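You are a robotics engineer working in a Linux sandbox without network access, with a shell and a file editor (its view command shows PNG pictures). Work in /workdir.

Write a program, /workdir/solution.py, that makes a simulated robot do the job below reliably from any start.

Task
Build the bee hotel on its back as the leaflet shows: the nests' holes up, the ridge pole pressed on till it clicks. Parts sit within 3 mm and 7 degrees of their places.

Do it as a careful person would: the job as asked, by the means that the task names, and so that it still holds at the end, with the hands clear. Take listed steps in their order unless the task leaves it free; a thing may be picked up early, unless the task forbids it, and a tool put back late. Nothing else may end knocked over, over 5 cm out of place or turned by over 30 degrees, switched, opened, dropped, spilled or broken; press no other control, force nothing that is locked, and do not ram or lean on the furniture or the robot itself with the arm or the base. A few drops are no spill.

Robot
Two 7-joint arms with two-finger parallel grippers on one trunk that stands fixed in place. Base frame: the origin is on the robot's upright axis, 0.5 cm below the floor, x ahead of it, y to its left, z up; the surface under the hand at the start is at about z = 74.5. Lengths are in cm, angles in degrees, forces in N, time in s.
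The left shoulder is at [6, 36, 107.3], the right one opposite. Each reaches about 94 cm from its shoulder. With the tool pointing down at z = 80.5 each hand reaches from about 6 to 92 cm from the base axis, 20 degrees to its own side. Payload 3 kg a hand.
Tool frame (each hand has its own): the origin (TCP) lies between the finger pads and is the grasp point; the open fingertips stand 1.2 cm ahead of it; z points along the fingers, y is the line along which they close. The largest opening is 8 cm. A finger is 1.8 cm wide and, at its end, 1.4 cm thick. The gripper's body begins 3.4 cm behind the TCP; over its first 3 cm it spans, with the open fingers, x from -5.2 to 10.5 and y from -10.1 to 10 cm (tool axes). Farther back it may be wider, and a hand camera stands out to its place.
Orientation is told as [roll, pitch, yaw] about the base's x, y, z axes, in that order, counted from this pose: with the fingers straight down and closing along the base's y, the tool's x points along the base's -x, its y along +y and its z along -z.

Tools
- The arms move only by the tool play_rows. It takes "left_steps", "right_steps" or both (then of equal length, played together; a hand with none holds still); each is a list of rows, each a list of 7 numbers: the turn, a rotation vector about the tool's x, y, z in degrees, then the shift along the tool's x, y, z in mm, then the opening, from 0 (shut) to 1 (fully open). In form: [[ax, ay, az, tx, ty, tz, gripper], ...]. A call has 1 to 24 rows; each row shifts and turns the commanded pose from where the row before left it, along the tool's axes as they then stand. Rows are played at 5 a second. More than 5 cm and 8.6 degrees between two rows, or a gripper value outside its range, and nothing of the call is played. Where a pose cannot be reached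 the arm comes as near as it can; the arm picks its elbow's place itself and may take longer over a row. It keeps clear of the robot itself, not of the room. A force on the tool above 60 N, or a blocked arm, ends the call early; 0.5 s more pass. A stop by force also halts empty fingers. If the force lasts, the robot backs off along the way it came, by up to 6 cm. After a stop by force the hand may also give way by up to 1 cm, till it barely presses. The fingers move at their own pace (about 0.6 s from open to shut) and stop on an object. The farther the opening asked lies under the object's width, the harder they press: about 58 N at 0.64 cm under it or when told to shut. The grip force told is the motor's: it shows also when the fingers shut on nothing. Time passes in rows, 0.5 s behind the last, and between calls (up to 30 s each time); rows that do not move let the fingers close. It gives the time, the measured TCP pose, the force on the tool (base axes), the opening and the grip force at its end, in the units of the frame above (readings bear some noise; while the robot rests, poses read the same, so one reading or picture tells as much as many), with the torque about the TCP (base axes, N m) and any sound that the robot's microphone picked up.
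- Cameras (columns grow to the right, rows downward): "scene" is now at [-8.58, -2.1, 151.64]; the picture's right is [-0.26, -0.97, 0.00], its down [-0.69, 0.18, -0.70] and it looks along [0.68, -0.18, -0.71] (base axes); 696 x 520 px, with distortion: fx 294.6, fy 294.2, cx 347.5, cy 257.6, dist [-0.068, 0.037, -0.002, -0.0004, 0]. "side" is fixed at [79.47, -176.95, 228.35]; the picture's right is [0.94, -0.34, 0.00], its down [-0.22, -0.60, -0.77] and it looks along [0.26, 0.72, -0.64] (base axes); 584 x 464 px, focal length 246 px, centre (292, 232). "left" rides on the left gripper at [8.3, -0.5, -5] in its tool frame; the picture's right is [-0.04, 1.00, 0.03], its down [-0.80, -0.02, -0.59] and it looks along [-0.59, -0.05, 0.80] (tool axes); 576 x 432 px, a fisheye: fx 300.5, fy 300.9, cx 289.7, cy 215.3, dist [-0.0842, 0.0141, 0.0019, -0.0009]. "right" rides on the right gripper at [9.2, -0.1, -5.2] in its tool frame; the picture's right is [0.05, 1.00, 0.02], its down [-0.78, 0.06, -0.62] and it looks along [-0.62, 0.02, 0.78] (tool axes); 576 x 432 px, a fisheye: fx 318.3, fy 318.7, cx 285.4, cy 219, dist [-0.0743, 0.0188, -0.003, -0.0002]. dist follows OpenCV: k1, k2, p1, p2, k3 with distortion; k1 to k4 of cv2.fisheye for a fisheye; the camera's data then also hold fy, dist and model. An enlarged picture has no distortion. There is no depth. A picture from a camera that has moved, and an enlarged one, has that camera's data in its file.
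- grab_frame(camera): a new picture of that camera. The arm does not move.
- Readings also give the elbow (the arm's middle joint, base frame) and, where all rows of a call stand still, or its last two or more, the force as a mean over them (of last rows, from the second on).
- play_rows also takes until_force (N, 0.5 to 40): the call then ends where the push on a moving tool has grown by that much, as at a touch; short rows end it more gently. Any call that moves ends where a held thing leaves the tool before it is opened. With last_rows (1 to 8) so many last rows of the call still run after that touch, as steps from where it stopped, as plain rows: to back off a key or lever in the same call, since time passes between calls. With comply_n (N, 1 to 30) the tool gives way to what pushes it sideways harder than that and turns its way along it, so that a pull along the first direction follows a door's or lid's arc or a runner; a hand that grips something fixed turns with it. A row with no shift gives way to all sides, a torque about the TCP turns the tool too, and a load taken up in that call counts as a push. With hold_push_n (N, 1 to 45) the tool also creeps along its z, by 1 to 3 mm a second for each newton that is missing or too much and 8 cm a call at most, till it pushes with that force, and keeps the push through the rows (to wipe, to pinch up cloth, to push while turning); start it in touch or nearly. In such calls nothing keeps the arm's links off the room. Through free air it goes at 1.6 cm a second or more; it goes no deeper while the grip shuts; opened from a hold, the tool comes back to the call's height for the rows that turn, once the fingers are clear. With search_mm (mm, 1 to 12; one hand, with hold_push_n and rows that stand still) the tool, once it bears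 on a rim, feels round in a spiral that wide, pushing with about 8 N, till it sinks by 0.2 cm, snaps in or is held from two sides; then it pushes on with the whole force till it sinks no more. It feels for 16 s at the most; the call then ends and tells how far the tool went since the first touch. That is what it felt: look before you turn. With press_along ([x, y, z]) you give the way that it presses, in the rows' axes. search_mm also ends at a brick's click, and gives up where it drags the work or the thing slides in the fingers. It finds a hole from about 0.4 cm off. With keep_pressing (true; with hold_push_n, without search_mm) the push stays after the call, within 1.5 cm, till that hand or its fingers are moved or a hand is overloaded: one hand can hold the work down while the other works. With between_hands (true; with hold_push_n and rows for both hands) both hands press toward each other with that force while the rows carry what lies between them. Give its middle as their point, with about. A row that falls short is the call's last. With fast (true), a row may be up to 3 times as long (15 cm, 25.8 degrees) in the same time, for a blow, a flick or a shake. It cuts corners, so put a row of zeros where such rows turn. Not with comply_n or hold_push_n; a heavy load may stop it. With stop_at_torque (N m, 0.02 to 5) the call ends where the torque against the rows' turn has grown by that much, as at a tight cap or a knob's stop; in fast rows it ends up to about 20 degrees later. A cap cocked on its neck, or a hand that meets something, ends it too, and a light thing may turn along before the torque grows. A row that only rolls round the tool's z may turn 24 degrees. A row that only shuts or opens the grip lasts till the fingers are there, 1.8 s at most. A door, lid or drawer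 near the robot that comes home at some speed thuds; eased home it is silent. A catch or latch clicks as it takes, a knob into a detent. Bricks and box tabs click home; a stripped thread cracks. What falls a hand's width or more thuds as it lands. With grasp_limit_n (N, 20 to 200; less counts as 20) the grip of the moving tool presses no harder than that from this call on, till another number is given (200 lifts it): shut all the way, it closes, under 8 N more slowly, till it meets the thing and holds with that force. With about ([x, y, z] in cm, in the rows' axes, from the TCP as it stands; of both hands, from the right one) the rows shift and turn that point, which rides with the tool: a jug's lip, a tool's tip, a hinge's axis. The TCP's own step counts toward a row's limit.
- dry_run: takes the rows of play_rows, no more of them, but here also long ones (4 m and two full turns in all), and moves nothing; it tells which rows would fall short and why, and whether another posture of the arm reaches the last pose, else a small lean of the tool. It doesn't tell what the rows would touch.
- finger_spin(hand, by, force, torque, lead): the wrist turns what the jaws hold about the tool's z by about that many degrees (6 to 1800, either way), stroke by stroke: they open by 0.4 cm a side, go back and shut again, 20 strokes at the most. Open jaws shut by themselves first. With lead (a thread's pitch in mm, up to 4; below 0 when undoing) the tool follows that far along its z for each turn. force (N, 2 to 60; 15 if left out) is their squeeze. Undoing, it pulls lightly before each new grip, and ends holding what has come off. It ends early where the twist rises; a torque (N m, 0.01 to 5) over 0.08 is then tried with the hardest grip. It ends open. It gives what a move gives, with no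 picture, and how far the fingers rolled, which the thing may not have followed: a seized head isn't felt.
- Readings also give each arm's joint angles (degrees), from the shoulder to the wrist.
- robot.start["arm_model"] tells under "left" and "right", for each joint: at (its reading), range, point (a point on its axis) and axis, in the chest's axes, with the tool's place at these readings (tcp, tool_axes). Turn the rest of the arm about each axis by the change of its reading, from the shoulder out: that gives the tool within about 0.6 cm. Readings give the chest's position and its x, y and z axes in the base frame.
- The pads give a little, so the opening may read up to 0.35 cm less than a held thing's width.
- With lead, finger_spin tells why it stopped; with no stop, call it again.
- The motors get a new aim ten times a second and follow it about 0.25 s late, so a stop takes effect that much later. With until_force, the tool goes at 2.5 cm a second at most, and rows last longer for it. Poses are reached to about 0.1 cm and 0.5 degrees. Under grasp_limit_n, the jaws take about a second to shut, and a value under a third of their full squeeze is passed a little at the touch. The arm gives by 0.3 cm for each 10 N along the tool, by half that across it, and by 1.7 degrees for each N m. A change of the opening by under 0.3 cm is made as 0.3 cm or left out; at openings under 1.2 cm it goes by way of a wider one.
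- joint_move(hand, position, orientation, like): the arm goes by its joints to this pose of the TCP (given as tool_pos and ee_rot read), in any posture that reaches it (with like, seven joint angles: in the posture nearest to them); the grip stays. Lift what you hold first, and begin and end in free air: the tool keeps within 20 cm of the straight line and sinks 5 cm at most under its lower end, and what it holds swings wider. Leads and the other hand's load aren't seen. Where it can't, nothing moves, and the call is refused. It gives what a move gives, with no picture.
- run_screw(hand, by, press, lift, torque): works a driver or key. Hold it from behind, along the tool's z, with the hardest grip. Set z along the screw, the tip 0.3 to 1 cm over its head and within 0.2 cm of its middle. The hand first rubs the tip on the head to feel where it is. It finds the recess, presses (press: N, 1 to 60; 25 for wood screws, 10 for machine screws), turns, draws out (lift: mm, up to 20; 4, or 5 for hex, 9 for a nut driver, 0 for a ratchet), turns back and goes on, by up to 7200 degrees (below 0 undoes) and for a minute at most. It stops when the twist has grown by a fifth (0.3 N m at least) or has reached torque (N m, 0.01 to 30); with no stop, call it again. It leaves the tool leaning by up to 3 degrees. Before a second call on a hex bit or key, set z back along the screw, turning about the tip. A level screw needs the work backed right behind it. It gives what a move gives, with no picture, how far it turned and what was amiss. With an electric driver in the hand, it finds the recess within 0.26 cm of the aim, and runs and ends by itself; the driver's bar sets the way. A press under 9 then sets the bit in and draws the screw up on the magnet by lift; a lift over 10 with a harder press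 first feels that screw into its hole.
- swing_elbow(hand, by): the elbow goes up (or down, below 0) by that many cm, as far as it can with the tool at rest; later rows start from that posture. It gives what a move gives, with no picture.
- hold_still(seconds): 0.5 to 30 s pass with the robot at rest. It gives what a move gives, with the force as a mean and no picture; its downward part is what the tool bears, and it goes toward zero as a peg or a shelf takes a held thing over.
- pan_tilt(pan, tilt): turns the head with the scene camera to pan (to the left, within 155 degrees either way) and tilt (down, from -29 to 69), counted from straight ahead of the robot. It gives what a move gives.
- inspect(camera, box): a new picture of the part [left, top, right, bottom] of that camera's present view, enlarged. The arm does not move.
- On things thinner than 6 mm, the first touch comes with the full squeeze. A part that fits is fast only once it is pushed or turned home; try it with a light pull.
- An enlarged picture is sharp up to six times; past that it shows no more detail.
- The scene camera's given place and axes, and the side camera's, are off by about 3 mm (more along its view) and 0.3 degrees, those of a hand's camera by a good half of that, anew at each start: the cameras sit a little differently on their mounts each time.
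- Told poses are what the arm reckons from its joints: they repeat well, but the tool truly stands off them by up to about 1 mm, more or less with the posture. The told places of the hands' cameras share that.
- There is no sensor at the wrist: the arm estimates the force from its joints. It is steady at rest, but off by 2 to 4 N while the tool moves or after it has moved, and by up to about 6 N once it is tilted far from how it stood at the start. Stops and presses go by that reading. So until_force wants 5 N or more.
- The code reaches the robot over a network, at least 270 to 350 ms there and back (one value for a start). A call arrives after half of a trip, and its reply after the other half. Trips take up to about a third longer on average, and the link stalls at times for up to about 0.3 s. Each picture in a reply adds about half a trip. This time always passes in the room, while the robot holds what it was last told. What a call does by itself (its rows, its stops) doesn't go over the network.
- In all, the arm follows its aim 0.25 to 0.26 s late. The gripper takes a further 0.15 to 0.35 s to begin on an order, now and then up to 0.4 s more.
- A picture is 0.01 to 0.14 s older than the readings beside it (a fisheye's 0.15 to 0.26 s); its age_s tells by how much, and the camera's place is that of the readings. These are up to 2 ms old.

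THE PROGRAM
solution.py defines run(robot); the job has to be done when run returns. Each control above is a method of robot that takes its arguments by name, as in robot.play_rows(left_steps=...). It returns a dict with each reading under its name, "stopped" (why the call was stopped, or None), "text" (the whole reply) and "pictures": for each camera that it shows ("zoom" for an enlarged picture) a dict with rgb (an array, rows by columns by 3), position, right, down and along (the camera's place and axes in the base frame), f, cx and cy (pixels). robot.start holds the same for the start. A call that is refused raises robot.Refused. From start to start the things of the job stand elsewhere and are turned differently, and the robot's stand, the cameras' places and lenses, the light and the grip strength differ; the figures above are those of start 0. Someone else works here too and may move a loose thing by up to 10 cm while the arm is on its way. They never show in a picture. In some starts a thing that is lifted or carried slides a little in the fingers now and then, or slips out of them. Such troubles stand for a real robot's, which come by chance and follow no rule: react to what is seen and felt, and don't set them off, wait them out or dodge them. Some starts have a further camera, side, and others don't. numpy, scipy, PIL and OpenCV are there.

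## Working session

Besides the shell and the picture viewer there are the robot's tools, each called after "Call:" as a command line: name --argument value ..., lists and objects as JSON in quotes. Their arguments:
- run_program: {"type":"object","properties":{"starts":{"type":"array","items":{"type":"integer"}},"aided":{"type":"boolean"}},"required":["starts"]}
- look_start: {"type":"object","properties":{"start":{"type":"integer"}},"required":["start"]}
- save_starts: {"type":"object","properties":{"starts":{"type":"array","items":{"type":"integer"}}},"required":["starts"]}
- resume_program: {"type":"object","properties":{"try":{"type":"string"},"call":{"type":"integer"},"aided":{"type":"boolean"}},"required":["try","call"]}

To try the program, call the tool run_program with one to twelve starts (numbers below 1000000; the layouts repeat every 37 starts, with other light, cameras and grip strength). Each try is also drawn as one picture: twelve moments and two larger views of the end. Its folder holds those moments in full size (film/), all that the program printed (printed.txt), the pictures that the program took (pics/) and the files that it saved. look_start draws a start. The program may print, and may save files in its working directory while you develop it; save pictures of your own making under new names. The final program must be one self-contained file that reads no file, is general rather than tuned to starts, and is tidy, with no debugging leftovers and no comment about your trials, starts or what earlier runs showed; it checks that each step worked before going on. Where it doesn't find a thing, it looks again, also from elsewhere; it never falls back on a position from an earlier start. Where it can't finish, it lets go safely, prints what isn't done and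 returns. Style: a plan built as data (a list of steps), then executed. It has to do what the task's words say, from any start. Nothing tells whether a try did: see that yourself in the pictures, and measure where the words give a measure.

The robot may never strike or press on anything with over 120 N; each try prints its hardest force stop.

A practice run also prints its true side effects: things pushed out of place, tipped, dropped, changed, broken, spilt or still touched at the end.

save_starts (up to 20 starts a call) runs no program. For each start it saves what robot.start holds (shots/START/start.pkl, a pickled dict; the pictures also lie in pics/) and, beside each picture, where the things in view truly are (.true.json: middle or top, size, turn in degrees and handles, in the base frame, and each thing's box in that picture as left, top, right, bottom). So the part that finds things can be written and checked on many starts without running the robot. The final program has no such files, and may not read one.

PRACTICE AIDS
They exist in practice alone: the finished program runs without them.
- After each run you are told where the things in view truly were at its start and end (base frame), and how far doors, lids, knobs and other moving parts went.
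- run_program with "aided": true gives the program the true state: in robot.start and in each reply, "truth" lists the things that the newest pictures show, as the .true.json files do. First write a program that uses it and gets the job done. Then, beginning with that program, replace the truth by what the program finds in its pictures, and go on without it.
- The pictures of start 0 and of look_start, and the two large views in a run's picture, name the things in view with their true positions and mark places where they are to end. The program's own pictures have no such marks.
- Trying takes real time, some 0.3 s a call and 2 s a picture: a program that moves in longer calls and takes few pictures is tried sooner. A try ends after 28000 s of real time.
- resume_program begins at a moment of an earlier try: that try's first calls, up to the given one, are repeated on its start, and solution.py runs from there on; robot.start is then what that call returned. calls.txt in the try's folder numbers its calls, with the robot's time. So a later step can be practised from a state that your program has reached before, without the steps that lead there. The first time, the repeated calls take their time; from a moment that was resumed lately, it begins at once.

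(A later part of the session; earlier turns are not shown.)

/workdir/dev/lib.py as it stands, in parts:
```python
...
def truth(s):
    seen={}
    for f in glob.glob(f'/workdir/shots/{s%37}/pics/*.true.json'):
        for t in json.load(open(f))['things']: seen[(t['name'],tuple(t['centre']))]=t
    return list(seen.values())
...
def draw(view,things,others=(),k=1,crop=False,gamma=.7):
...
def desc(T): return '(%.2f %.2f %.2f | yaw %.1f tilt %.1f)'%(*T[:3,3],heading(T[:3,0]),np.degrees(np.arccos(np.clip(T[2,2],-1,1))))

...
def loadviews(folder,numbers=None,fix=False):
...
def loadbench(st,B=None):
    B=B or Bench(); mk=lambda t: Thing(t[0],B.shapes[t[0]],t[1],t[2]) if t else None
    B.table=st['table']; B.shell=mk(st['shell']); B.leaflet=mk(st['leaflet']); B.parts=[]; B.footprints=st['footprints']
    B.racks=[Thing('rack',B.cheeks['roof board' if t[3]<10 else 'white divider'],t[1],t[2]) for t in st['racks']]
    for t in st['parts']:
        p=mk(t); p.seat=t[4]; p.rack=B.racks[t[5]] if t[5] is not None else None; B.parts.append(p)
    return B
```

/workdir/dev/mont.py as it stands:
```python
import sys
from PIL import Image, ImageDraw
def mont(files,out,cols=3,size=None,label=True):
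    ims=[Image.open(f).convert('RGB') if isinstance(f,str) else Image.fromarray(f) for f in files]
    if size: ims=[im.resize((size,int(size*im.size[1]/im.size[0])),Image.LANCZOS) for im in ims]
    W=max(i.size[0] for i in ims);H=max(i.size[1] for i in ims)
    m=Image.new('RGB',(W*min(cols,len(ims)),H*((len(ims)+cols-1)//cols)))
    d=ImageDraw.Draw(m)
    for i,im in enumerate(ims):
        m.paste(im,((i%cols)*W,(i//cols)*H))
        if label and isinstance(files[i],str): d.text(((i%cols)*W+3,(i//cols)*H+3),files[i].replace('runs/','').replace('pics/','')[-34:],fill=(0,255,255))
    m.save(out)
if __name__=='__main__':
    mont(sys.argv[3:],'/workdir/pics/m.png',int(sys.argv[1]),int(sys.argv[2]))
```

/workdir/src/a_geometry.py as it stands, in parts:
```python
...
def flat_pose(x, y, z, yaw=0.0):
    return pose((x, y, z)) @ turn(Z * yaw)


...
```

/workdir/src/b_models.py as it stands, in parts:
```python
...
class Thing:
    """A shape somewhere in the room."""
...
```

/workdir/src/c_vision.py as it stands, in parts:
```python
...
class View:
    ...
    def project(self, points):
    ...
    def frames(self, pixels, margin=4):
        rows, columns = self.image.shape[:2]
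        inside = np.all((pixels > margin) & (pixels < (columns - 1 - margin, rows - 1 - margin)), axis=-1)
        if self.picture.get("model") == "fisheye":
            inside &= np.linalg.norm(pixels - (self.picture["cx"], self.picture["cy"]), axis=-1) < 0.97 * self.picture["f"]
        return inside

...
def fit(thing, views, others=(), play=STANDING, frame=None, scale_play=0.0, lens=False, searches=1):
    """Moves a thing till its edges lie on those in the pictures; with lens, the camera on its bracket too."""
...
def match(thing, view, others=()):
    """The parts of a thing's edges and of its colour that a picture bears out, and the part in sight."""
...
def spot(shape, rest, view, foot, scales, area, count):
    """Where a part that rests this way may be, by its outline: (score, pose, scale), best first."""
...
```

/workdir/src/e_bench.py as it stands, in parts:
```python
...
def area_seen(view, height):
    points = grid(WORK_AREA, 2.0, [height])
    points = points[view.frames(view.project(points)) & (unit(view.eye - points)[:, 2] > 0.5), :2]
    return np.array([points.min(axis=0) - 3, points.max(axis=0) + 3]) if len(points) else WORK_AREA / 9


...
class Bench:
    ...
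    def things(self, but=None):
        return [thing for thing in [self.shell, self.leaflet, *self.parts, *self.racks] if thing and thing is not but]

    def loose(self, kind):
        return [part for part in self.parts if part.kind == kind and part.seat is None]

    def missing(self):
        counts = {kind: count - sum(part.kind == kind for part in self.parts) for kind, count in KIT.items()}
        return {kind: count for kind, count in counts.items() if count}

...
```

```bash
cd /workdir && cat src/c_vision.py src/d_arm.py
```

```text
# ---------------------------------------------------------------------------- pictures

COLOURS = {
    "red": lambda r, g, b: (r > 1.75 * g) & (r > 1.5 * b),
    "green": lambda r, g, b: (g > 1.2 * r) & (g > 1.03 * b),
    "blue": lambda r, g, b: (b > 1.4 * r) & (b > 1.12 * g),
    "yellow": lambda r, g, b: (g > 1.9 * b) & (g > 0.55 * r) & (g < 1.2 * r),
    "straw": lambda r, g, b: (g > 1.2 * b) & (g > 0.6 * r) & (g < 1.25 * r),
    "wood": lambda r, g, b: (r > 1.08 * b) & (r > 0.95 * g) & (r < 2.3 * g),
    "white": lambda r, g, b: (np.minimum(np.minimum(r, g), b) > np.maximum(0.7 * np.maximum(np.maximum(r, g), b), 70)),
}

# How far a first guess may be off: along x, y, z (cm) and about them (degrees).
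STANDING = (0.25, 0.25, 0.08, 0.1, 0.1, 3.0)
LOOSELY = (0.2, 0.2, 0.2, 1.5, 1.5, 2.0)
LENS_PLAY = (0.18, 0.18, 0.35, 0.2, 0.2, 0.2)


def sample(image, pixels):
    """The image's values at pixels of any leading shape, interpolated."""
    flat = pixels.reshape(-1, 2).astype(np.float32)
    padded = np.pad(flat, ((0, -len(flat) % 1024 or 1024), (0, 0))).reshape(-1, 1024, 2)
    values = cv2.remap(image, padded, None, cv2.INTER_LINEAR, borderMode=cv2.BORDER_REPLICATE)
    return values.reshape(-1, *image.shape[2:])[:len(flat)].reshape(*pixels.shape[:-1], *image.shape[2:])


def slopes(image):
    return [cv2.Sobel(image, cv2.CV_32F, *order, scale=1 / 8) for order in ((1, 0), (0, 1))]


class View:
    """A picture from a hand's camera."""

    def __init__(self, picture, arm, tool, opening):
        self.picture, self.arm, self.tool, self.opening = picture, arm, tool, opening
        axes = Rotation.from_matrix(np.column_stack([picture[key] for key in ("right", "down", "along")]))
        self.mount = inverse(tool) @ pose(picture["position"], axes.as_matrix())
        self.image = cv2.GaussianBlur(np.asarray(picture["rgb"], np.float32), (0, 0), 0.8)
        self.slopes = slopes(np.log(self.image + 25))
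        self.grain = 3 * float(np.percentile(np.linalg.norm(self.slopes[0][::3, ::3], axis=2), 40)) + 0.008

    def moved_to(self, tool):
        """The same camera at another tool pose, to tell where things would show."""
        other = copy.copy(self)
        other.tool = tool
        return other

    @property
    def camera(self):
        return self.tool @ self.mount @ self.arm.lens_fix

    @property
    def eye(self):
        return self.camera[:3, 3]

    def project(self, points):
        data = self.picture
        local = apply(inverse(self.camera), points)
        if data.get("model") == "fisheye":
            across = np.maximum(np.hypot(local[..., 0], local[..., 1]), 1e-9)
            angle = np.minimum(np.arctan2(across, local[..., 2]), 1.45)
            factor = angle * np.polyval([*data["dist"][::-1], 1], angle ** 2) / across
        else:
            factor = 1 / np.maximum(local[..., 2], 0.1)
        return local[..., :2] * factor[..., None] * (data["f"], data.get("fy", data["f"])) + (data["cx"], data["cy"])

    def frames(self, pixels, margin=4):
        rows, columns = self.image.shape[:2]
        inside = np.all((pixels > margin) & (pixels < (columns - 1 - margin, rows - 1 - margin)), axis=-1)
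        if self.picture.get("model") == "fisheye":
            inside &= np.linalg.norm(pixels - (self.picture["cx"], self.picture["cy"]), axis=-1) < 0.97 * self.picture["f"]
        return inside

    def sees(self, points, things):
        seen, eye = self.frames(self.project(points)), self.eye
        for thing in [Hand(self.tool, self.opening), *things]:
            seen[seen] = ~thing.hides(eye, points[seen])
        return seen

    def edges(self, thing, others):
        """The edges of a thing that should show here: points, pixels, normals in the picture, weights."""
        points, directions, side_a, side_b = thing.shape.edges.transpose(1, 0, 2)
        rays = apply(inverse(thing.at), self.eye) / thing.scale - points
        per_cm = self.picture["f"] / np.sum(rays ** 2, axis=1)
        wide_a, wide_b = (np.sum(side * rays, axis=1) * per_cm for side in (side_a, side_b))
        mark = ~side_b.any(axis=1)
        crease = (np.minimum(wide_a, wide_b) > 4) & (np.sum(unit(side_a) * unit(side_b), axis=1) < 0.8)
        shows = np.where(mark, wide_a > 3, crease | (wide_a * wide_b < 0))
        shows &= np.abs(np.sum(unit(rays) * directions, axis=1)) < 0.97
        shows[shows] = self.sees(thing.place(points[shows]), [thing, *others])
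        pixels = self.project(thing.place(points[shows]))
        ways = unit(self.project(thing.place((points + 0.01 * directions)[shows])) - pixels)
        return thing.place(points[shows]), pixels, ways[:, ::-1] * (1, -1), np.where(crease[shows], 0.4, 1.0)

    def crossings(self, pixels, normals, width):
        """The edges that the picture has across each normal, by half pixels: offsets and clearness (0 to 1)."""
        steps = np.arange(-2 * width - 1, 2 * width + 2) / 2
        dx, dy = (sample(slope, pixels[:, None] + steps[:, None] * normals[:, None]) for slope in self.slopes)
        nx, ny = normals.T[:, :, None, None].astype(np.float32)
        across, sideways = (np.sum(slope ** 2, axis=2) for slope in (nx * dx + ny * dy, nx * dy - ny * dx))
        before, here, after = across[:, :-2], across[:, 1:-1], across[:, 2:]
        peak = (here >= before) & (here > after)
        offsets = steps[1:-1] + peak * (before - after) / np.minimum(before - 2 * here + after, -1e-12) / 4
        outshone = ndimage.maximum_filter1d(here, 13, axis=1) - here
        return offsets, peak * here / (here + 6 * sideways[:, 1:-1] + 0.5 * outshone + self.grain ** 2)

    def plan_view(self, height, corner, cells, cell):
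        """The picture laid flat on a level plane, and which of its cells are in sight."""
        x, y = np.meshgrid(*(corner[k] + cell * np.arange(cells[k]) for k in (0, 1)))
        points = np.dstack([x, y, np.full(x.shape, height)])
        pixels = self.project(points)
        blur = 0.4 * cell * self.picture["f"] / (self.eye[2] - height)
        return sample(cv2.GaussianBlur(self.image, (0, 0), blur), pixels), self.frames(pixels)


def nudge(step, frame):
    """The motion that shifts by step[:3] and turns by step[3:6] in a frame."""
    return frame @ pose(step[:3]) @ turn(step[3:6]) @ inverse(frame)


def levers(points, pulls, frame):
    """How the points' offsets in the picture change with a nudge in this frame."""
    return np.c_[pulls @ frame[:3, :3], np.radians(np.cross(points - frame[:3, 3], pulls) @ frame[:3, :3])]


def coarse_step(rows, clear, sigma):
    """The step that lays the most edges on the picture's, by a random search that narrows down."""
    dice, width = np.random.default_rng(0), clear.shape[1] // 4
    steps = np.vstack([np.zeros_like(sigma), dice.normal(size=(2500, len(sigma))) * sigma * 1.2])
    for blur in np.geomspace(max(1.0, width / 9), 1.0, 5):
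        kernel = np.exp(-0.5 * (np.arange(-int(5 * blur), int(5 * blur) + 1) / (2 * blur)) ** 2)
        heights = ndimage.grey_dilation(clear, structure=kernel[None] - 1)
        columns = np.clip(np.rint(2 * (steps @ rows.T + width)).astype(int), 0, 4 * width)
        scores = heights[np.arange(len(rows)), columns].mean(axis=1) - 0.002 * np.sum((steps / sigma) ** 2, axis=1)
        best = steps[np.argsort(-scores)[:30]]
        steps = np.vstack([best, np.repeat(best, 25, axis=0) + dice.normal(size=(750, len(sigma))) * sigma * 2 * blur / width])
    return best[0]


def fine_step(rows, offsets, clear, sigma, total):
    """The step that lays each edge on the nearest one in the picture, by weighted least squares."""
    spreads = np.hypot(0.5, 0.015 * np.linalg.norm(rows[:, :3], axis=1))[:, None]
    step = np.zeros_like(sigma)
    for tolerance in (4, 3, 2, 1.5, 1.5):
        weights = clear / (3 * spreads) ** 2 / (1 + ((offsets - (rows @ step)[:, None]) / (tolerance * spreads)) ** 2) ** 2
        nearest = np.arange(len(rows)), weights.argmax(axis=1)
        step = np.linalg.solve(rows.T * weights[nearest] @ rows + np.diag(sigma ** -2),
                               rows.T @ (weights * offsets)[nearest] - total / sigma ** 2)
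    return step


def fit(thing, views, others=(), play=STANDING, frame=None, scale_play=0.0, lens=False, searches=1):
    """Moves a thing till its edges lie on those in the pictures; with lens, the camera on its bracket too."""
    frame = pose(thing.middle) if frame is None else frame
    sigma = np.maximum(np.r_[play, scale_play, np.multiply(LENS_PLAY, lens)], 1e-6)
    arm = views[0].arm
    total = lens * np.r_[np.zeros(7), arm.lens_fix[:3, 3], turn_between(np.eye(4), arm.lens_fix)]
    for coarse in [True] * searches + [False] * 2:
        traced = []
        for view in views:
            points, pixels, normals, weights = view.edges(thing, others)
            pulls = np.column_stack([np.sum((view.project(points + 0.01 * axis) - pixels) * normals, axis=1) / 0.01
                                     for axis in (X, Y, Z)])
            rows = np.c_[levers(points, pulls, frame), np.sum(pulls * (points - thing.at[:3, 3]), axis=1),
                         -levers(points, pulls, view.camera)]
            some = slice(None, None, 1 + coarse * len(points) * len(views) // 260)
            traced.append((view, rows[some], pixels[some], normals[some], weights[some]))
        rows = np.vstack([entry[1] for entry in traced])
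        if len(rows) < 12:
            return
        width = int(np.clip(3 * np.percentile(np.linalg.norm(rows * sigma, axis=1), 90), 5, 90)) if coarse else 5
        offsets, clear = map(np.vstack, zip(*[view.crossings(pixels, normals, width) for view, _, pixels, normals, _ in traced]))
        clear *= np.concatenate([entry[4] for entry in traced])[:, None]
        step = coarse_step(rows, clear, sigma) if coarse else fine_step(rows, offsets, clear, sigma, total)
        total += step
        thing.at = nudge(step, frame) @ thing.at
        thing.scale *= 1 + step[6]
        if lens:
            arm.lens_fix = arm.lens_fix @ nudge(step[7:], np.eye(4))


Match = namedtuple("Match", "edges colour share")


def match(thing, view, others=()):
    """The parts of a thing's edges and of its colour that a picture bears out, and the part in sight."""
    points, pixels, normals, weights = view.edges(thing, others)
    skin = thing.skin[::max(1, len(thing.shape.skin) // 400)]
    skin = skin[~thing.hides(view.eye, skin)]
    seen = view.sees(skin, others)
    if len(points) < 12 or seen.sum() < 8:
        return Match(0.0, 0.0, 0.0)
    offsets, clear = view.crossings(pixels, normals, 4)
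    slack = np.hypot(0.9, 0.04 * view.picture["f"] / np.linalg.norm(points - view.eye, axis=1))
    found = np.any((np.abs(offsets) < slack[:, None]) & (clear > 0.4), axis=1)
    tinted = COLOURS[thing.shape.colour](*(sample(view.image, view.project(skin[seen])) + 2).T)
    return Match(np.average(found, weights=weights), tinted.mean(), seen.mean())


def spot(shape, rest, view, foot, scales, area, count):
    """Where a part that rests this way may be, by its outline: (score, pose, scale), best first."""
    points, normals = (rest.outline @ (1, 1j)).T
    radius = np.abs(points).max()
    cell = 0.12 if radius < 3 else 0.2 if radius < 8 else 0.3
    cells = [fft.next_fast_len(int(length / cell)) for length in area[1] - area[0]]
    image, seen = view.plan_view(foot + rest.height * np.mean(scales), area[0], cells, cell)
    light = {"red": (1.5, -1, 0), "green": (-0.5, 1.5, 0), "blue": (0, 0, 1), "white": (0, 0, 1)}.get(shape.colour, (0.6, 0.4, 0))
    dx, dy = slopes(np.log(np.maximum(image @ np.float32(light), 0) + 12))
    tint = cv2.dilate(COLOURS[shape.colour](*(image + 2).transpose(2, 0, 1)).astype(np.uint8), np.ones((5, 5)))
    spectrum = fft.fft2(((dx + 1j * dy) / (np.hypot(dx, dy) + 0.05) * seen * tint).astype(np.complex64))
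    best, choice = np.zeros(image.shape[:2], np.float32), np.zeros(image.shape[:2], int)
    trials = list(itertools.product(scales, np.arange(0, rest.period, np.degrees(1.6 * cell / radius))))
    for index, (scale, yaw) in enumerate(trials):
        spin = np.exp(1j * np.radians(yaw))
        at = np.round(points * spin * scale / cell)
        template = np.zeros(spectrum.shape, np.complex64)
        np.add.at(template, (at.imag.astype(int), at.real.astype(int)), normals * spin / len(points))
        score = fft.ifft2(spectrum * fft.fft2(template).conj()).real
        choice[score > best] = index
        best = np.maximum(best, score)
    spots = []
    while len(spots) < count and best.max() > 0.3:
        row, column = np.unravel_index(best.argmax(), best.shape)
        scale, yaw = trials[choice[row, column]]
        at = flat_pose(*(area[0] + cell * np.array([column, row])), foot, yaw) @ scaled(rest.pose, scale)
        spots.append((best[row, column], at, scale))
        taken = points * np.exp(1j * np.radians(yaw)) / cell + complex(column, row)
        cv2.fillConvexPoly(best, cv2.convexHull(np.c_[taken.real, taken.imag].astype(np.int32)), 0)
    return spots


# ---------------------------------------------------------------------------- the arms

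POINTING_DOWN = np.diag([-1.0, 1.0, -1.0, 1.0])
FINGERTIP = 1.2
FULL_OPENING = 8.0
FLANGE, WRIST_OFFSET, WRIST_RADIUS = 20.7, 8.8, 6.5
FULL_STRETCH, EASY_STRETCH, LEAST_STRETCH = 71.6, 68.5, 27.0
ROLL_RANGE = 150


class Setback(Exception):
    """Something did not go as planned, and may go better from a fresh look."""


def hand_boxes(opening):
    """The fingers, the hand's body and the wrist as (low corner, high corner) in the tool frame."""
    half = opening / 2
    finger = [((-0.9, half, -0.55), (0.9, half + 1.4, FINGERTIP)),
              ((-1.0, half + 0.3, -1.3), (1.0, half + 1.95, -0.55)),
              ((-1.1, half + 0.8, -3.4), (1.1, half + 2.65, -1.3))]
    other = [((low[0], -high[1], low[2]), (high[0], -low[1], high[2])) for low, high in finger]
    body = [((-2.3, -10.2, -10.5), (2.3, 10.2, -3.4)), ((-5.3, -2.0, -7.5), (-2.3, 2.0, -3.6)),
            ((2.3, -2.6, -10.0), (11.2, 2.6, -3.0)), ((-5.5, -5.5, -26.0), (5.5, 5.5, -10.0))]
    return np.array(finger + other + body)


class Hand:
    """The hand as something that hides things from its own camera."""

    def __init__(self, tool, opening):
        self.tool, self.opening = tool, opening

    def hides(self, eye, points):
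        eye = apply(inverse(self.tool), eye)
        rays = apply(inverse(self.tool), points) - eye
        sides = np.vstack([np.eye(3), -np.eye(3)])
        return np.any([pierced(np.c_[sides, np.r_[-high, low] - np.tile((0.15, 0.02, 0.15), 2)], eye, rays)
                       for low, high in hand_boxes(self.opening)[:7]], axis=0)


def lean_of(tool):
    """The rotation vector that tips a tool from straight down to where it points."""
    return unit(np.cross(-Z, tool[:3, 2])) * np.degrees(np.arccos(np.clip(-tool[2, 2], -1, 1)))


def tool_pose(position, yaw=0.0, lean=(0, 0, 0)):
    return pose(position) @ turn(lean) @ turn(Z * yaw) @ POINTING_DOWN


class Arm:
    def __init__(self, robot, side):
        self.robot, self.side, self.sign = robot, side, 1 if side == "left" else -1
        self.reply = robot.start
        self.shoulder = np.add(robot.start["chest position"], (6, 36 * self.sign, 0))
        self.asked = FULL_OPENING
        self.lens_fix = np.eye(4)
        self.load, self.hold = None, None    # the thing held, and its pose in the tool frame
        self.sight = self.look()

    def read(self, name):
        return np.array(self.reply[f"{self.side}_{name}"], float)

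    @property
    def tool(self):
        axes = Rotation.from_euler("xyz", self.read("ee_rot"), degrees=True).as_matrix()
        return pose(self.read("tool_pos"), axes) @ POINTING_DOWN

    def outward(self, point):
        return unit((point - self.shoulder) * (1, 1, 0))

    def wrist(self, tool):
        way, out = tool[:3, 2], self.outward(tool[:3, 3])
        return tool[:3, 3] - FLANGE * way - WRIST_OFFSET * unit(out - out @ way * way)

    def stretch(self, tool):
        return np.linalg.norm(self.wrist(tool) - self.shoulder)

    def roll(self, tool):
        """The hand's turn about its own axis, from the middle of its range."""
        yaw = heading(-(turn(-lean_of(tool)) @ tool)[:3, 0])
        return wrap(yaw - heading(self.outward(tool[:3, 3])) + 45 * self.sign)

    def reaches(self, tool, stretch=FULL_STRETCH):
        return LEAST_STRETCH < self.stretch(tool) < stretch and abs(self.roll(tool)) < ROLL_RANGE

    def between(self, start, end, stride=4.0, swing=7.5):
        """Poses that lead from one pose to another, the way round that the wrist can turn."""
        first, last = (np.r_[tool[:3, 3], self.roll(tool) + heading(self.outward(tool[:3, 3])) - 45 * self.sign,
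                             lean_of(tool)] for tool in (start, end))
        change = last - first
        count = int(max(np.linalg.norm(change[:3]) / stride, (abs(change[3]) + np.linalg.norm(change[4:])) / swing)) + 1
        return [tool_pose(v[:3], v[3], v[4:]) for v in np.linspace(first, last, count + 1)[1:]]

    def rows(self, waypoints, **pace):
        poses = [self.tool]
        for waypoint in waypoints:
            poses += self.between(poses[-1], waypoint, **pace)
        return [[*turn_between(a, b).tolist(), *(10 * (inverse(a) @ b)[:3, 3]).tolist(), self.asked / FULL_OPENING]
                for a, b in zip(poses, poses[1:])]

    def play(self, rows, **options):
        """Plays the rows and lets the arm come to rest; tells whether all of them ran."""
        rows = rows + [[0.0] * 6 + [self.asked / FULL_OPENING]] * 3
        for first in range(0, len(rows), 24):
            self.reply = self.robot.play_rows(**{f"{self.side}_steps": rows[first:first + 24]}, **options)
            if self.load:
                self.load.at = self.tool @ self.hold
            if self.reply["stopped"]:
                return False
        return True

    def move(self, *waypoints, stride=4.0):
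        """Moves through free air."""
        if not self.play(self.rows(waypoints, stride=stride)):
            raise Setback(f"the {self.side} arm was stopped: {self.reply['stopped']}")
        if gap(self.tool, waypoints[-1]) > 1.5 or angle_between(self.tool, waypoints[-1]) > 4:
            raise Setback(f"the {self.side} arm fell short")

    def open_to(self, opening):
        self.asked = float(np.clip(opening, 0, FULL_OPENING))
        self.play([])

    def look(self, points=None):
        """A picture from where the hand is: the whole view, or an enlargement round these points."""
        if points is None:
            picture = self.robot.grab_frame(camera=self.side)["pictures"][self.side]
        else:
            pixels = self.sight.moved_to(self.tool).project(points)
            size = np.array(self.sight.image.shape[1::-1])
            half = np.clip(np.ptp(pixels, axis=0).max() / 2 + 8, 50, 180)
            middle = np.clip((pixels.min(axis=0) + pixels.max(axis=0)) / 2, half, size - 1 - half)
            window = np.r_[middle - half, middle + half].round().astype(int).tolist()
            picture = self.robot.inspect(camera=self.side, box=window)["pictures"]["zoom"]
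        return View(picture, self, self.tool, self.read("opening"))

    def aimed_at(self, point, distance, yaw, slant):
        """The tool pose from which the point shows clear of the fingers, seen so far off the vertical."""
        tool = tool_pose(point, yaw, (24 - slant) * turn(Z * yaw)[:3, 1])
        return tool @ pose(-self.sight.mount[:3, 3] - distance * turn(Y * -24)[:3, 2])
```

```bash
cd /workdir && cat src/e_bench.py src/f_routes.py src/h_builder.py dev/hooks.py dev/x_survey.py dev/lib.py dev/build.sh
```

```text
# ---------------------------------------------------------------------------- what is on the table

KIT = {"drilled log": 4, "cane bundle": 4, "nest block": 1, "gable block": 1, "roof board": 2,
       "green divider": 2, "white divider": 2, "ridge pole": 1}
RACKED = ("white divider", "green divider", "roof board")
NESTS = ("drilled log", "cane bundle", "nest block")
USUAL_TABLE = 74.3
WORK_AREA = np.array([(32.0, -84.0), (102.0, 76.0)])


def grid(area, spacing, heights):
    return box(*(np.arange(low, high, spacing) for low, high in area.T), heights)


def area_seen(view, height):
    points = grid(WORK_AREA, 2.0, [height])
    points = points[view.frames(view.project(points)) & (unit(view.eye - points)[:, 2] > 0.5), :2]
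    return np.array([points.min(axis=0) - 3, points.max(axis=0) + 3]) if len(points) else WORK_AREA / 9


def belief(found):
    """How well a picture bears a thing out; SURE and more means that it is there."""
    return found.edges * min(1.0, 0.3 + found.colour)


SURE = 0.42


class Bench:
    """What is known of the table and the things on it."""

    def __init__(self):
        self.shapes = make_shapes()
        self.cheeks = {kind: make_cheeks(self.shapes[kind].size) for kind in RACKED}
        self.table, self.shell, self.leaflet = USUAL_TABLE, None, None
        self.parts, self.racks = [], []
        self.footprints = np.zeros((0, 2))    # points that are known to be on the table

    def things(self, but=None):
        return [thing for thing in [self.shell, self.leaflet, *self.parts, *self.racks] if thing and thing is not but]

    def loose(self, kind):
        return [part for part in self.parts if part.kind == kind and part.seat is None]

    def missing(self):
        counts = {kind: count - sum(part.kind == kind for part in self.parts) for kind, count in KIT.items()}
        return {kind: count for kind, count in counts.items() if count}

    def in_shell(self, seat):
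        return self.shell.at @ scaled(seat, self.shell.scale)

    def shift_shell(self, at):
        self.shell.at = at
        for part in self.parts:
            if part.seat is not None:
                part.at = self.in_shell(part.seat)

    def add(self, part):
        self.parts.append(part)
        self.racks += [part.rack] if part.rack else []
        self.footprints = np.vstack([self.footprints, part.place(part.shape.corners)[:, :2]])

    def forget(self, part):
        self.parts.remove(part)
        self.racks = [rack for rack in self.racks if rack is not part.rack]

    def find_leaflet(self, views):
        """Finds the leaflet as the face that is paler all round than what lies just beyond its border."""
        depth, width, height = LEAFLET
        rim = border(rectangle(5, 5))[::4]
        inner, outer = ((rim[:, 0] + way * 0.4 * rim[:, 1] + (5, 0)) / 10 @ [(depth, 0, height), (0, width, 0)] for way in (1, -1))
        places, yaws = grid(np.array([(60, -60), (112, 50)]), 2.0, [self.table]), np.arange(-45, 46, 5)
        scores = np.zeros((len(yaws), len(places)))
        for view in views:
            pale = np.log(cv2.GaussianBlur(view.image.min(axis=2), (0, 0), 1.5) + 15)
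            for row, yaw in enumerate(yaws):
                near, far = (view.project(places[:, None] + apply(turn(Z * yaw), points)) for points in (inner, outer))
                scores[row] += np.mean(np.clip(sample(pale, near) - sample(pale, far), -0.3, 0.7) * view.frames(far), axis=1)
        row, column = np.unravel_index(scores.argmax(), scores.shape)
        if scores.max() > 0.1 * len(views):
            self.leaflet = Thing("leaflet", self.shapes["leaflet"], flat_pose(*places[column], yaws[row]), 1.0)
            fit(self.leaflet, views, play=(0.8, 0.8, 0.5, 0.1, 1.0, 2.0), scale_play=0.02)

    def find_shell(self, views):
        shape, best = self.shapes["shell"], (SURE, None)
        scales = (self.shell.scale,) if self.shell else (0.88, 0.92, 0.96, 1.0, 1.04, 1.08)
        spots = [(*found, view) for view in views
                 for found in spot(shape, shape.upright, view, self.table, scales, area_seen(view, self.table + RIM), 2)]
        for (_, at, scale, view), quarter in itertools.product(sorted(spots, key=lambda found: -found[0])[:3], range(4)):
            shell = Thing("shell", shape, at @ turn(Z * 90 * quarter), scale)
            built = [part.copy(shell.at @ scaled(part.seat, scale)) for part in self.parts if part.seat is not None]
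            fit(shell, [view], built, scale_play=0.0 if self.shell else 0.02)
            found = [match(thing, view, [other for other in [shell, *built] if other is not thing]) for thing in [shell, *built[-1:]]]
            if found[0].share > 0.85 or built:
                best = max(best, (np.mean([belief(one) for one in found]), shell), key=lambda entry: entry[0])
        if best[1]:
            self.shell = self.shell or best[1]
            self.shift_shell(best[1].at)
        return bool(best[1])

    def sightings(self, kind, view):
        """What may be parts of this kind in a picture, each with its belief."""
        shape, scale = self.shapes[kind], self.shell.scale
        rests = [(rest, 0) for rest in shape.lying] + [(shape.upright, RACK_FLOOR * scale * (kind in RACKED))]
        for rest, raised in rests:
            area = area_seen(view, self.table + rest.height)
            for score, at, _ in spot(shape, rest, view, self.table + raised, (scale,), area, KIT[kind] + 3):
                part = Thing(kind, shape, at, scale)
                if not self.taken(part):
                    part.rack = Thing("rack", self.cheeks[kind], at, scale) if raised else None
                    others = self.things() + ([part.rack] if raised else [])
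                    fit(part, [view], others)
                    found = match(part, view, others)
                    if found.share > 0.4 and belief(found) > SURE:
                        yield score * belief(found), part

    def taken(self, part):
        """Whether the room that a part would take up is that of something known."""
        core = part.middle + 0.7 * (part.skin[::7] - part.middle)
        return any((thing.shape.depth(apply(inverse(thing.at), core) / thing.scale) < 0.15).mean() > 0.05
                   for thing in self.things() if thing.kind != "rack")

    def find_parts(self, views):
        """Adds those of the missing parts that the pictures show; a plain shape takes more evidence."""
        for kind in self.missing():
            sightings = [found for view in views for found in self.sightings(kind, view)]
            backed = [(score + sum(more for more, other in sightings if np.linalg.norm(other.middle - part.middle) < 1.2), part)
                      for score, part in sightings]
            for evidence, part in sorted(backed, key=lambda found: -found[0]):
                enough = 0.45 if kind in NESTS and part.at[2, 2] > 0.9 else 0.85
                if kind in self.missing() and evidence > enough and not self.taken(part):
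                    self.add(part)

    def cloud(self, but=None):
        """Points on everything that stands on the table."""
        return np.vstack([np.zeros((0, 3)), *(thing.skin for thing in self.things(but))])


# ---------------------------------------------------------------------------- routes


def hand_points(opening):
    return np.vstack([box(*(np.linspace(a, b, int((b - a) / 3) + 2) for a, b in zip(low, high)))
                      for low, high in hand_boxes(opening)])


def raised_to(tool, level):
    return shifted(tool, Z * max(0.0, level - tool[2, 3]))


def route(bench, arm, goal):
    """Waypoints that take the hand and its load to a pose, as low as things allow and round the leaflet."""
    corner, cloud = np.array([0, -130]), bench.cloud(but=arm.load)
    relief = np.full((160, 260), bench.table)

    def cells(points):
        return tuple(np.clip(np.rint(points[:, :2] - corner), 0, np.subtract(relief.shape, 1)).astype(int).T)

    np.maximum.at(relief, cells(cloud), cloud[:, 2])
    relief = ndimage.maximum_filter(relief, 3) + 1.3
    points = hand_points(max(arm.asked, arm.read("opening")))
    if arm.load:
        points = np.vstack([points, apply(inverse(arm.tool), arm.load.skin)])
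    start, best = arm.tool, (np.inf, None)
    for bend in (0, 10, 20, 30):
        straight = arm.between(start, goal, stride=2)
        halfway = straight[len(straight) // 2]
        ends = [start, *[shifted(halfway, -bend * arm.outward(halfway[:3, 3]))] * bool(bend), goal]
        way = [tool for a, b in zip(ends, ends[1:]) for tool in arm.between(a, b, stride=1.5)]
        level = -np.inf
        for tool in way:
            placed = np.vstack([apply(tool, points), arm.wrist(tool) + box(*[(-4, -1.5, 1.5, 4)] * 2, [-WRIST_RADIUS])])
            level = max(level, tool[2, 3] + np.max(relief[cells(placed)] - placed[:, 2]))
        cost = level + 0.15 * bend + 100 * any(arm.stretch(raised_to(tool, level)) > FULL_STRETCH + 0.3 for tool in way)
        best = min(best, (cost, [raised_to(tool, level) for tool in ends] + [goal]), key=lambda entry: entry[0])
        if level < bench.table + 20 and cost < level + 50:
            break
    return best[1]


def clearance(arm, tool, opening, cloud):
    """How far the fingers, and how far the rest of the hand, stay from these points."""
    local = apply(inverse(tool), cloud)
    local = local[(np.abs(local[:, :2]) < 14).all(axis=1)]
    gaps = [np.sqrt(np.sum(np.maximum(np.maximum(low - local, local - high), 0) ** 2, axis=1).min(initial=9))
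            for low, high in hand_boxes(opening)]
    wrist = np.linalg.norm(cloud - arm.wrist(tool), axis=1).min(initial=99) - WRIST_RADIUS
    return min(gaps[:6]), min(*gaps[6:], wrist)


# ---------------------------------------------------------------------------- looking about

SURVEY_HEIGHT = 117.0
SURVEY_SPOTS = ((49, 58), (68, 48), (49, 35), (68, 16), (49, 12))
# The looks at the shell that tell how a camera sits: distance, yaw off the arm's line, slant.
GAUGING_LOOKS = ((34, 0, 30), (18, 0, 48), (20, 0, 4), (19, 45, 46), (20, 90, 24), (19, -45, 46),
                 (20, -100, 36), (19, -180, 24), (30, -180, 4))


class Scout:
    """Moves the arms about and keeps the bench up to date."""

    def __init__(self, robot):
        self.arms = [Arm(robot, side) for side in ("left", "right")]
        self.bench = Bench()

    def park(self, arm):
        home = tool_pose((34, 58 * arm.sign, SURVEY_HEIGHT - 4))
        if gap(arm.tool, home) > 3:
            arm.move(*route(self.bench, arm, home))

    def travel(self, arm, goal):
        for other in self.arms:
            if other is not arm:
                self.park(other)
        arm.move(*route(self.bench, arm, goal), stride=3.0 if arm.load else 4.5)

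    def can_look_from(self, arm, tool):
        return (arm.reaches(tool, FULL_STRETCH - 1) and tool[2, 3] > self.bench.table + 12
                and min(clearance(arm, tool, FULL_OPENING, self.bench.cloud())) > 2)

    def overview(self, shift=(0, 0)):
        """Enlarged pictures of the whole table; the leaflet is looked for on the way."""
        views, wide = [], []
        for arm, (x, y) in itertools.product(self.arms, np.add(SURVEY_SPOTS, shift)):
            arm.asked = FULL_OPENING
            self.travel(arm, tool_pose((x, y * arm.sign, SURVEY_HEIGHT)))
            views.append(arm.look([(x + ahead, y * arm.sign, USUAL_TABLE + 4) for ahead in (-11, 48)]))
            if not self.bench.leaflet and x < 60 and y < 45:
                wide.append(arm.look())
        if wide:
            self.bench.find_leaflet(wide)
        return views

    def gauge(self, arm):
        """Measures the shell's size and place, and how the arm's camera sits, from several sides."""
        bench, shell, views = self.bench, self.bench.shell, []
        for distance, yaw, slant in GAUGING_LOOKS:
            point = shell.place((0, 2, RIM))
            tool = arm.aimed_at(point, distance, heading(arm.outward(point)) + yaw * arm.sign, slant)
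            if self.can_look_from(arm, tool):
                arm.asked = FULL_OPENING
                self.travel(arm, tool)
                views.append(arm.look(shell.skin if distance > 25 else None))
        if len(views) < 2:
            raise Setback("the shell is too far off to be measured")
        trial = shell.copy(shell.at)
        for some in (views[:1], views[:2], views):
            fit(trial, some, bench.things(but=shell), (0.4, 0.4, 0.5, 0.03, 0.03, 1.0), scale_play=0.015, lens=len(some) > 1, searches=2)
        if np.mean([belief(match(trial, view, bench.things(but=shell))) for view in views]) < SURE:
            arm.lens_fix = np.eye(4)
            raise Setback("the shell is not where it was seen")
        for thing in [shell, *bench.parts]:
            thing.scale = trial.scale
        bench.shift_shell(trial.at)
        bench.table = trial.at[2, 3]



# ---- dev hooks
import pickle as _pk, time as _time, os as _os
np.set_printoptions(precision=2, suppress=True, linewidth=170)
_LOG = open('log.txt', 'w'); _N = [0]; _T0 = _time.time(); _LAST = {'t': 0}
def log(*a): print('[%4.0f|%4.0f]' % (_time.time() - _T0, _LAST['t']), *a, file=_LOG, flush=True)
def desc(T): return '(%.2f %.2f %.2f|yaw %.1f tilt %.1f)' % (*T[:3, 3], heading(T[:3, 0]), np.degrees(np.arccos(np.clip(T[2, 2], -1, 1))))
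_look = Arm.look
_STATE = [lambda: None]
def _dlook(self, points=None, tag=None):
    v = _look(self, points); v.number = _N[0]; _N[0] += 1
    p = dict(v.picture); p['rgb'] = cv2.imencode('.png', np.asarray(p['rgb']))[1]
    _pk.dump(dict(picture=p, side=self.side, tool=v.tool, opening=v.opening, lens_fix=self.lens_fix, tag=tag, state=_STATE[0](), joints=self.read('joint angles')), open('v%03d.pkl' % v.number, 'wb'))
    return v
Arm.look = _dlook
def _state(B):
    f=lambda t: t and (t.kind,t.at,t.scale,t.shape.size[0],t.seat,B.racks.index(t.rack) if t.rack in B.racks else None)
    return dict(table=B.table,shell=f(B.shell),leaflet=f(B.leaflet),parts=[f(t) for t in B.parts],racks=[f(t) for t in B.racks],footprints=B.footprints)
_binit = Bench.__init__
def _dbinit(self):
    _binit(self); _STATE[0]=lambda: _state(self)
Bench.__init__ = _dbinit
_play = Arm.play
def _dplay(self, rows, **o):
    ok=_play(self, rows, **o); r=self.reply; _LAST['t']=r['t']
    extra={k:v for k,v in r.items() if not k.startswith(('left_','right_','chest','head')) and k not in ('t','text','pictures','stopped')}
    if o or not ok or extra or not rows: log('    play',self.side,len(rows),o,desc(self.tool@POINTING_DOWN),'F',self.read('force'),'open',self.read('opening'),r['stopped'] or '',extra or '')
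    return ok
Arm.play=_dplay
def run(robot):
    S=Scout(robot); B=S.bench
    views=S.overview(); log('leaflet',B.leaflet and (desc(B.leaflet.at),B.leaflet.scale))
    log(B.find_shell(views),desc(B.shell.at),B.shell.scale)
    for arm in sorted(S.arms,key=lambda a:-np.linalg.norm(a.shoulder-B.shell.middle)):
        try: n=_N[0]; S.gauge(arm); log('gauge',arm.side,n,_N[0]-n,desc(B.shell.at),B.shell.scale,arm.lens_fix[:3,3],turn_between(np.eye(4),arm.lens_fix))
        except Setback as e: log(arm.side,e)
    B.find_parts(views); log('missing',B.missing())
    for pole in B.loose('ridge pole'):
        for end in (0,1):
            p=pole.place(Z*POLE[2]*end); h=heading(pole.at[:3,2])+180*end
            for off,arm in itertools.product((0,20,-20,40,-40),S.arms):
                t=arm.aimed_at(p,24,h+off,48)
                if S.can_look_from(arm,t) and not any(o.hides((t@arm.sight.mount)[:3,3],p[None])[0] for o in B.things(but=pole)):
                    try: S.travel(arm,t); arm.look(pole.skin,tag=('pole',end,off)); break
                    except Setback as e: log(e)
    _pk.dump((_state(B),{a.side:a.lens_fix for a in S.arms}),open('bench.pkl','wb'))
    for a in S.arms: S.park(a)
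    log('end')
import glob,json,sys,time,os,pickle,types
sys.path.insert(0,'/workdir/dev')
from mont import mont
for _f in sorted(glob.glob('/workdir/src/[a-y]_*.py')): exec(compile(open(_f).read(),_f,'exec'))
np.set_printoptions(precision=2,suppress=True,linewidth=160)
class FakeArm:
    def __init__(s): s.lens_fix=np.eye(4)
class NoHand:
    def hides(s,e,p): return np.zeros(len(p),bool)
def oldview(png,arm):
    c=json.load(open(png[:-4]+'.json')); c['rgb']=cv2.imread(png)[...,::-1].copy()
    told=pose(c['position'],np.column_stack([c[k] for k in ('right','down','along')]))
    told[:3,:3]=Rotation.from_matrix(told[:3,:3]).as_matrix()
    v=View(c,arm,told@pose((0,0,-60)),8.); v.name=png; return v
def truth(s):
    seen={}
    for f in glob.glob(f'/workdir/shots/{s%37}/pics/*.true.json'):
        for t in json.load(open(f))['things']: seen[(t['name'],tuple(t['centre']))]=t
    return list(seen.values())
def nearest(view,px,n,w):
    o,c=view.crossings(px,n,w); i=np.arange(len(px)),(c*np.exp(-(o/w)**2)).argmax(1); return o[i],c[i]
def draw(view,things,others=(),k=1,crop=False,gamma=.7):
    im=(255*(np.asarray(view.picture['rgb'])/255.)**gamma).astype('uint8')
    im=cv2.resize(im,None,fx=k,fy=k,interpolation=cv2.INTER_CUBIC); al=[]
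    for t in things:
        p,px,n,_=view.edges(t,[o for o in [*things,*others] if o is not t])
        if not len(p): continue
        off,cl=nearest(view,px,n,3)
        for q,o,c in zip(px,off,cl):
            cv2.circle(im,tuple(np.round(((q+.5)*k-.5)*16).astype(int).tolist()),22,(0,255,255) if abs(o)<1.2 and c>.4 else (255,0,255),-1,cv2.LINE_AA,4)
        al.append(px)
    if crop and al:
        a=np.vstack(al)*k; c=(a.min(0)+a.max(0))/2; r=np.ptp(a,axis=0).max()/2+12*k
        im=cv2.getRectSubPix(im,(int(2*r),int(2*r)),tuple(map(float,c)))
    return im
def desc(T): return '(%.2f %.2f %.2f | yaw %.1f tilt %.1f)'%(*T[:3,3],heading(T[:3,0]),np.degrees(np.arccos(np.clip(T[2,2],-1,1))))

class OffArm(Arm):
    def __init__(s,side):
        s.side=side; s.sign=1 if side=='left' else -1; s.shoulder=np.array([6,36*s.sign,107.3]); s.lens_fix=np.eye(4); s.asked=8.; s.load=None
def loadviews(folder,numbers=None,fix=False):
    arms={h:OffArm(h) for h in ('left','right')}; out=[]
    fs=sorted(glob.glob(folder+'/**/v[0-9][0-9][0-9].pkl',recursive=True))
    for f in fs:
        n=int(f[-7:-4])
        if numbers is not None and n not in numbers and n>1: continue
        d=pickle.load(open(f,'rb')); d['picture']['rgb']=cv2.imdecode(d['picture']['rgb'],1); a=arms[d['side']]
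        v=View(d['picture'],a,d['tool'],d['opening']); v.number=n; v.tag=d['tag']; v.d=d
        if not hasattr(a,'sight'): a.sight=v
        if fix: a.lens_fix=d['lens_fix']
        if numbers is None or n in numbers: out.append(v)
    return out,arms

def loadbench(st,B=None):
    B=B or Bench(); mk=lambda t: Thing(t[0],B.shapes[t[0]],t[1],t[2]) if t else None
    B.table=st['table']; B.shell=mk(st['shell']); B.leaflet=mk(st['leaflet']); B.parts=[]; B.footprints=st['footprints']
    B.racks=[Thing('rack',B.cheeks['roof board' if t[3]<10 else 'white divider'],t[1],t[2]) for t in st['racks']]
    for t in st['parts']:
        p=mk(t); p.seat=t[4]; p.rack=B.racks[t[5]] if t[5] is not None else None; B.parts.append(p)
    return B
#!/bin/bash
# build.sh [extra files...] : concatenates src + extras into solution.py
cd /workdir; cat src/[a-z]_*.py "$@" > solution.py; python3 -m py_compile solution.py && wc -l solution.py
```

```bash
cd /workdir && ls runs/010_start75 | head -50; cat > dev/t7.py <<'E'
from lib import *
for s in map(int,sys.argv[2:]):
    f=glob.glob(f'/workdir/runs/{sys.argv[1]}_start{s}/**/bench.pkl',recursive=True)[0]
    st,fx=pickle.load(open(f,'rb')); B=loadbench(st)
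    print(s,'table',B.table,'missing',B.missing())
    for p in [B.shell]+B.parts: print('  ',p.kind,p.middle,desc(p.at))
    for t in truth(s): print('     T',t['name'],t['centre'],t.get('size'),t.get('turn'))
E
cd dev && python3 t7.py 010 76; python3 - <<'E'
from lib import *
ims=[]
for s in (75,76,77):
    vs,arms=loadviews(f'/workdir/runs/010_start{s}',fix=True)
    for v in vs:
        if v.tag and v.tag[0]=='pole':
            B=loadbench(v.d['state']); p=B.loose('ridge pole')[0]
            ims.append(draw(v,[p],B.things())); print(s,v.tag)
mont(ims,'/workdir/pics/m.png',3,420)
E
```

```text
bench.pkl
calls.txt
film
film.png
log.txt
pics
printed.txt
solution.py
v000.pkl
v001.pkl
v002.pkl
v003.pkl
v004.pkl
v005.pkl
v006.pkl
v007.pkl
v008.pkl
v009.pkl
v010.pkl
v011.pkl
v012.pkl
v013.pkl
v014.pkl
v015.pkl
v016.pkl
v017.pkl
v018.pkl
v019.pkl
v020.pkl
v021.pkl
v022.pkl
v023.pkl
v024.pkl
v025.pkl
v026.pkl
v027.pkl
v028.pkl
v029.pkl
v030.pkl
76 table 73.36927225381461 missing {'cane bundle': 1}
   shell [69.89  2.11 76.25] (69.88 2.11 73.37 | yaw 173.2 tilt 0.1)
   drilled log [ 78.53 -36.73  76.55] (78.53 -36.73 73.37 | yaw 23.6 tilt 0.0)
   drilled log [ 70.04 -23.85  76.55] (70.04 -23.85 73.37 | yaw 42.7 tilt 0.0)
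   drilled log [ 57.04 -26.47  76.56] (57.04 -26.47 73.37 | yaw 31.0 tilt 0.0)
   drilled log [51.31 -4.59 76.55] (51.31 -4.59 73.36 | yaw 24.6 tilt 0.0)
   cane bundle [ 73.14 -16.25  76.55] (73.14 -16.25 73.37 | yaw 5.4 tilt 0.0)
   cane bundle [ 89.05 -19.77  76.55] (89.05 -19.77 73.37 | yaw 0.5 tilt 0.0)
   cane bundle [ 58.86 -49.92  76.55] (58.86 -49.92 73.37 | yaw 13.1 tilt 0.0)
   nest block [ 52.37 -35.27  76.56] (52.37 -35.27 73.38 | yaw 13.8 tilt 0.0)
   gable block [87.09 30.82 75.58] (87.09 30.82 73.39 | yaw -64.0 tilt 0.0)
   roof board [64.08 40.35 77.9 ] (64.08 40.35 74.17 | yaw 89.3 tilt 0.0)
   roof board [59.08 40.39 77.91] (59.08 40.39 74.18 | yaw 89.4 tilt 0.0)
   green divider [68.12 20.31 76.36] (68.12 20.31 74.17 | yaw 87.7 tilt 0.0)
   green divider [56.2  20.79 76.35] (56.20 20.79 74.16 | yaw 87.6 tilt 0.0)
   white divider [60.17 20.61 76.36] (60.17 20.61 74.17 | yaw 87.9 tilt 0.0)
   white divider [64.19 20.52 76.36] (64.19 20.52 74.17 | yaw 87.7 tilt 0.0)
   ridge pole [83.05  7.73 74.46] (82.65 3.62 74.46 | yaw -32.3 tilt 90.0)
     T bee hotel shell [69.4, -1.3, 76.2] [21.7, 23.1, 5.8] None
     T slotted divider [60.2, 20.7, 76.3] [14.4, 0.6, 4.4] None
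     T slotted divider [64.1, 20.5, 76.3] [14.4, 0.6, 4.4] None
     T slotted divider [56.2, 20.8, 76.3] [14.4, 0.6, 4.4] None
     T slotted divider [68.1, 20.3, 76.3] [14.4, 0.6, 4.4] None
     T drilled log [78.6, -36.6, 76.5] [3.9, 3.9, 6.4] None
     T cane bundle [89.0, -19.6, 76.5] [3.9, 3.9, 6.4] None
     T drilled log [57.1, -26.4, 76.5] [3.9, 3.9, 6.4] None
     T cane bundle [58.9, -49.9, 76.5] [3.9, 3.9, 6.4] None
     T slotted nest block [52.4, -35.2, 76.5] [4.0, 4.0, 6.4] None
     T cane bundle [73.1, -16.2, 76.5] [3.9, 3.9, 6.4] None
     T drilled log [70.0, -23.8, 76.5] [3.9, 3.9, 6.4] None
     T cane bundle [50.0, -26.0, 76.5] [3.9, 3.9, 6.4] None
     T drilled log [51.3, -4.6, 76.5] [3.9, 3.9, 6.4] None
     T gable block [87.1, 30.8, 75.6] [14.3, 4.1, 4.4] None
     T roof board [59.0, 40.4, 77.9] [11.0, 1.4, 7.5] None
75 ('pole', 0, -40)
75 ('pole', 1, 0)
76 ('pole', 0, 0)
76 ('pole', 1, 20)
77 ('pole', 0, 0)
77 ('pole', 1, 0)
```

View /workdir/pics/m.png

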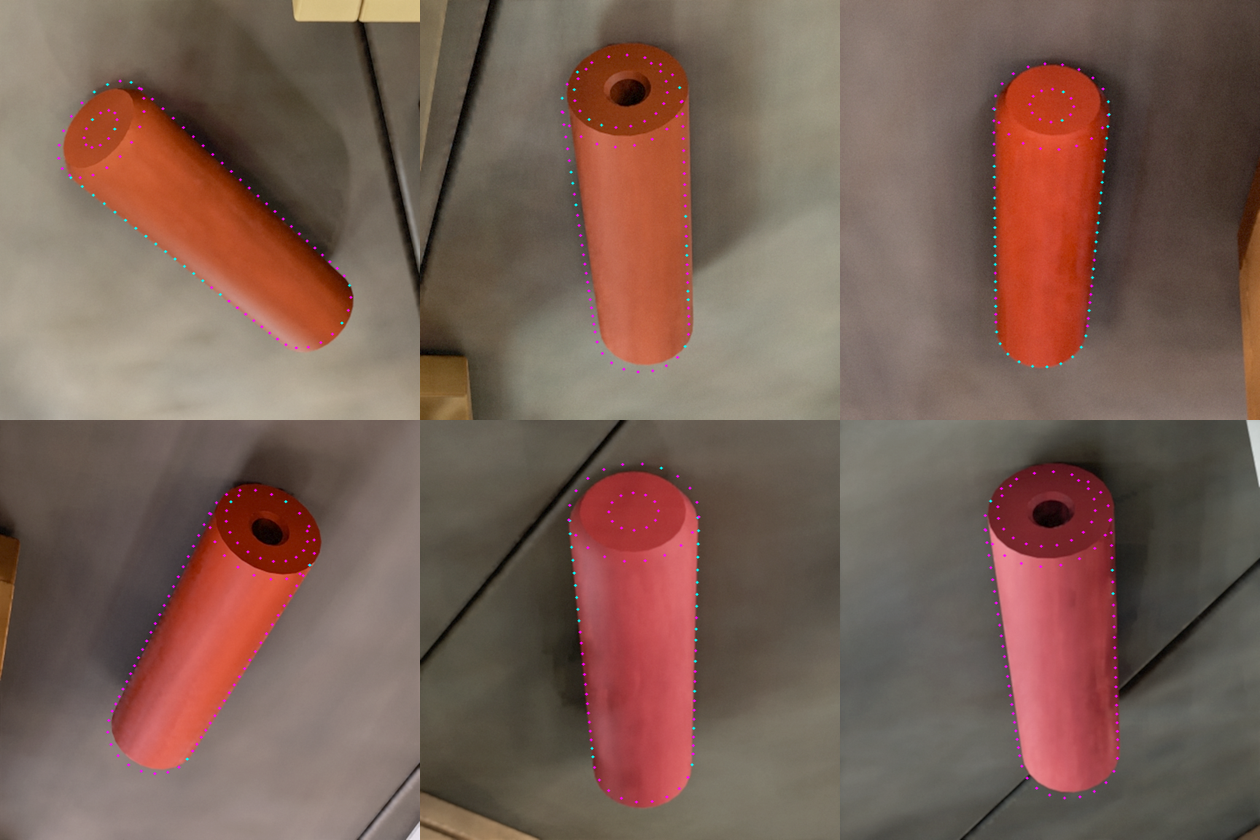

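```bash
cd /workdir/dev && python3 - <<'E'
from lib import *
print(truth(2)[0]); print(set(t['name'] for s in range(37) for t in truth(s)))
vs,arms=loadviews('/workdir/runs/010_start76',numbers=range(2,16),fix=False)
st,fx=pickle.load(open('/workdir/runs/010_start76/bench.pkl','rb')); B=loadbench(st)
for a in arms: arms[a].lens_fix=fx[a]
ims=[]
for v in vs:
    if v.picture.get('model')=='fisheye': continue
    p=Thing('cane bundle',B.shapes['cane bundle'],flat_pose(50,-26,B.table),B.shell.scale)
    if v.frames(v.project(p.middle)):
        sp=spot(p.shape,p.shape.upright,v,B.table,(p.scale,),area_seen(v,B.table+6.4),7)
        print(v.number,[(round(s,2),at[:2,3].round(1).tolist()) for s,at,_ in sp])
        for s,at,_ in sp:
            if np.linalg.norm(at[:2,3]-(50,-26))<1: p.at=at
        fit(p,[v],B.things()); print(match(p,v,B.things())); ims.append(draw(v,[p],B.things()))
mont(ims,'/workdir/pics/m.png',2,600)
E
```

```text
{'name': 'bee hotel shell', 'centre': [69.4, -1.3, 76.2], 'size': [21.7, 23.1, 5.8], 'yaw': 173.0, 'tilt': 0, 'foot_top_z': [73.4, 79.1], 'box': [70, 115, 204, 250]}
{'slotted nest block', 'drilled log', 'gable block', 'roof board', 'cane bundle', 'bee hotel shell', 'slotted divider'}
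11 [(np.float32(0.68), [50.1, -26.1]), (np.float32(0.63), [58.8, -50.0]), (np.float32(0.44), [73.1, -16.2])]
Match(edges=np.float64(0.3829787234042553), colour=np.float64(1.0), share=np.float64(1.0))
14 [(np.float32(0.69), [50.1, -26.1]), (np.float32(0.45), [73.1, -16.2])]
Match(edges=np.float64(0.2393617021276596), colour=np.float64(1.0), share=np.float64(1.0))
```

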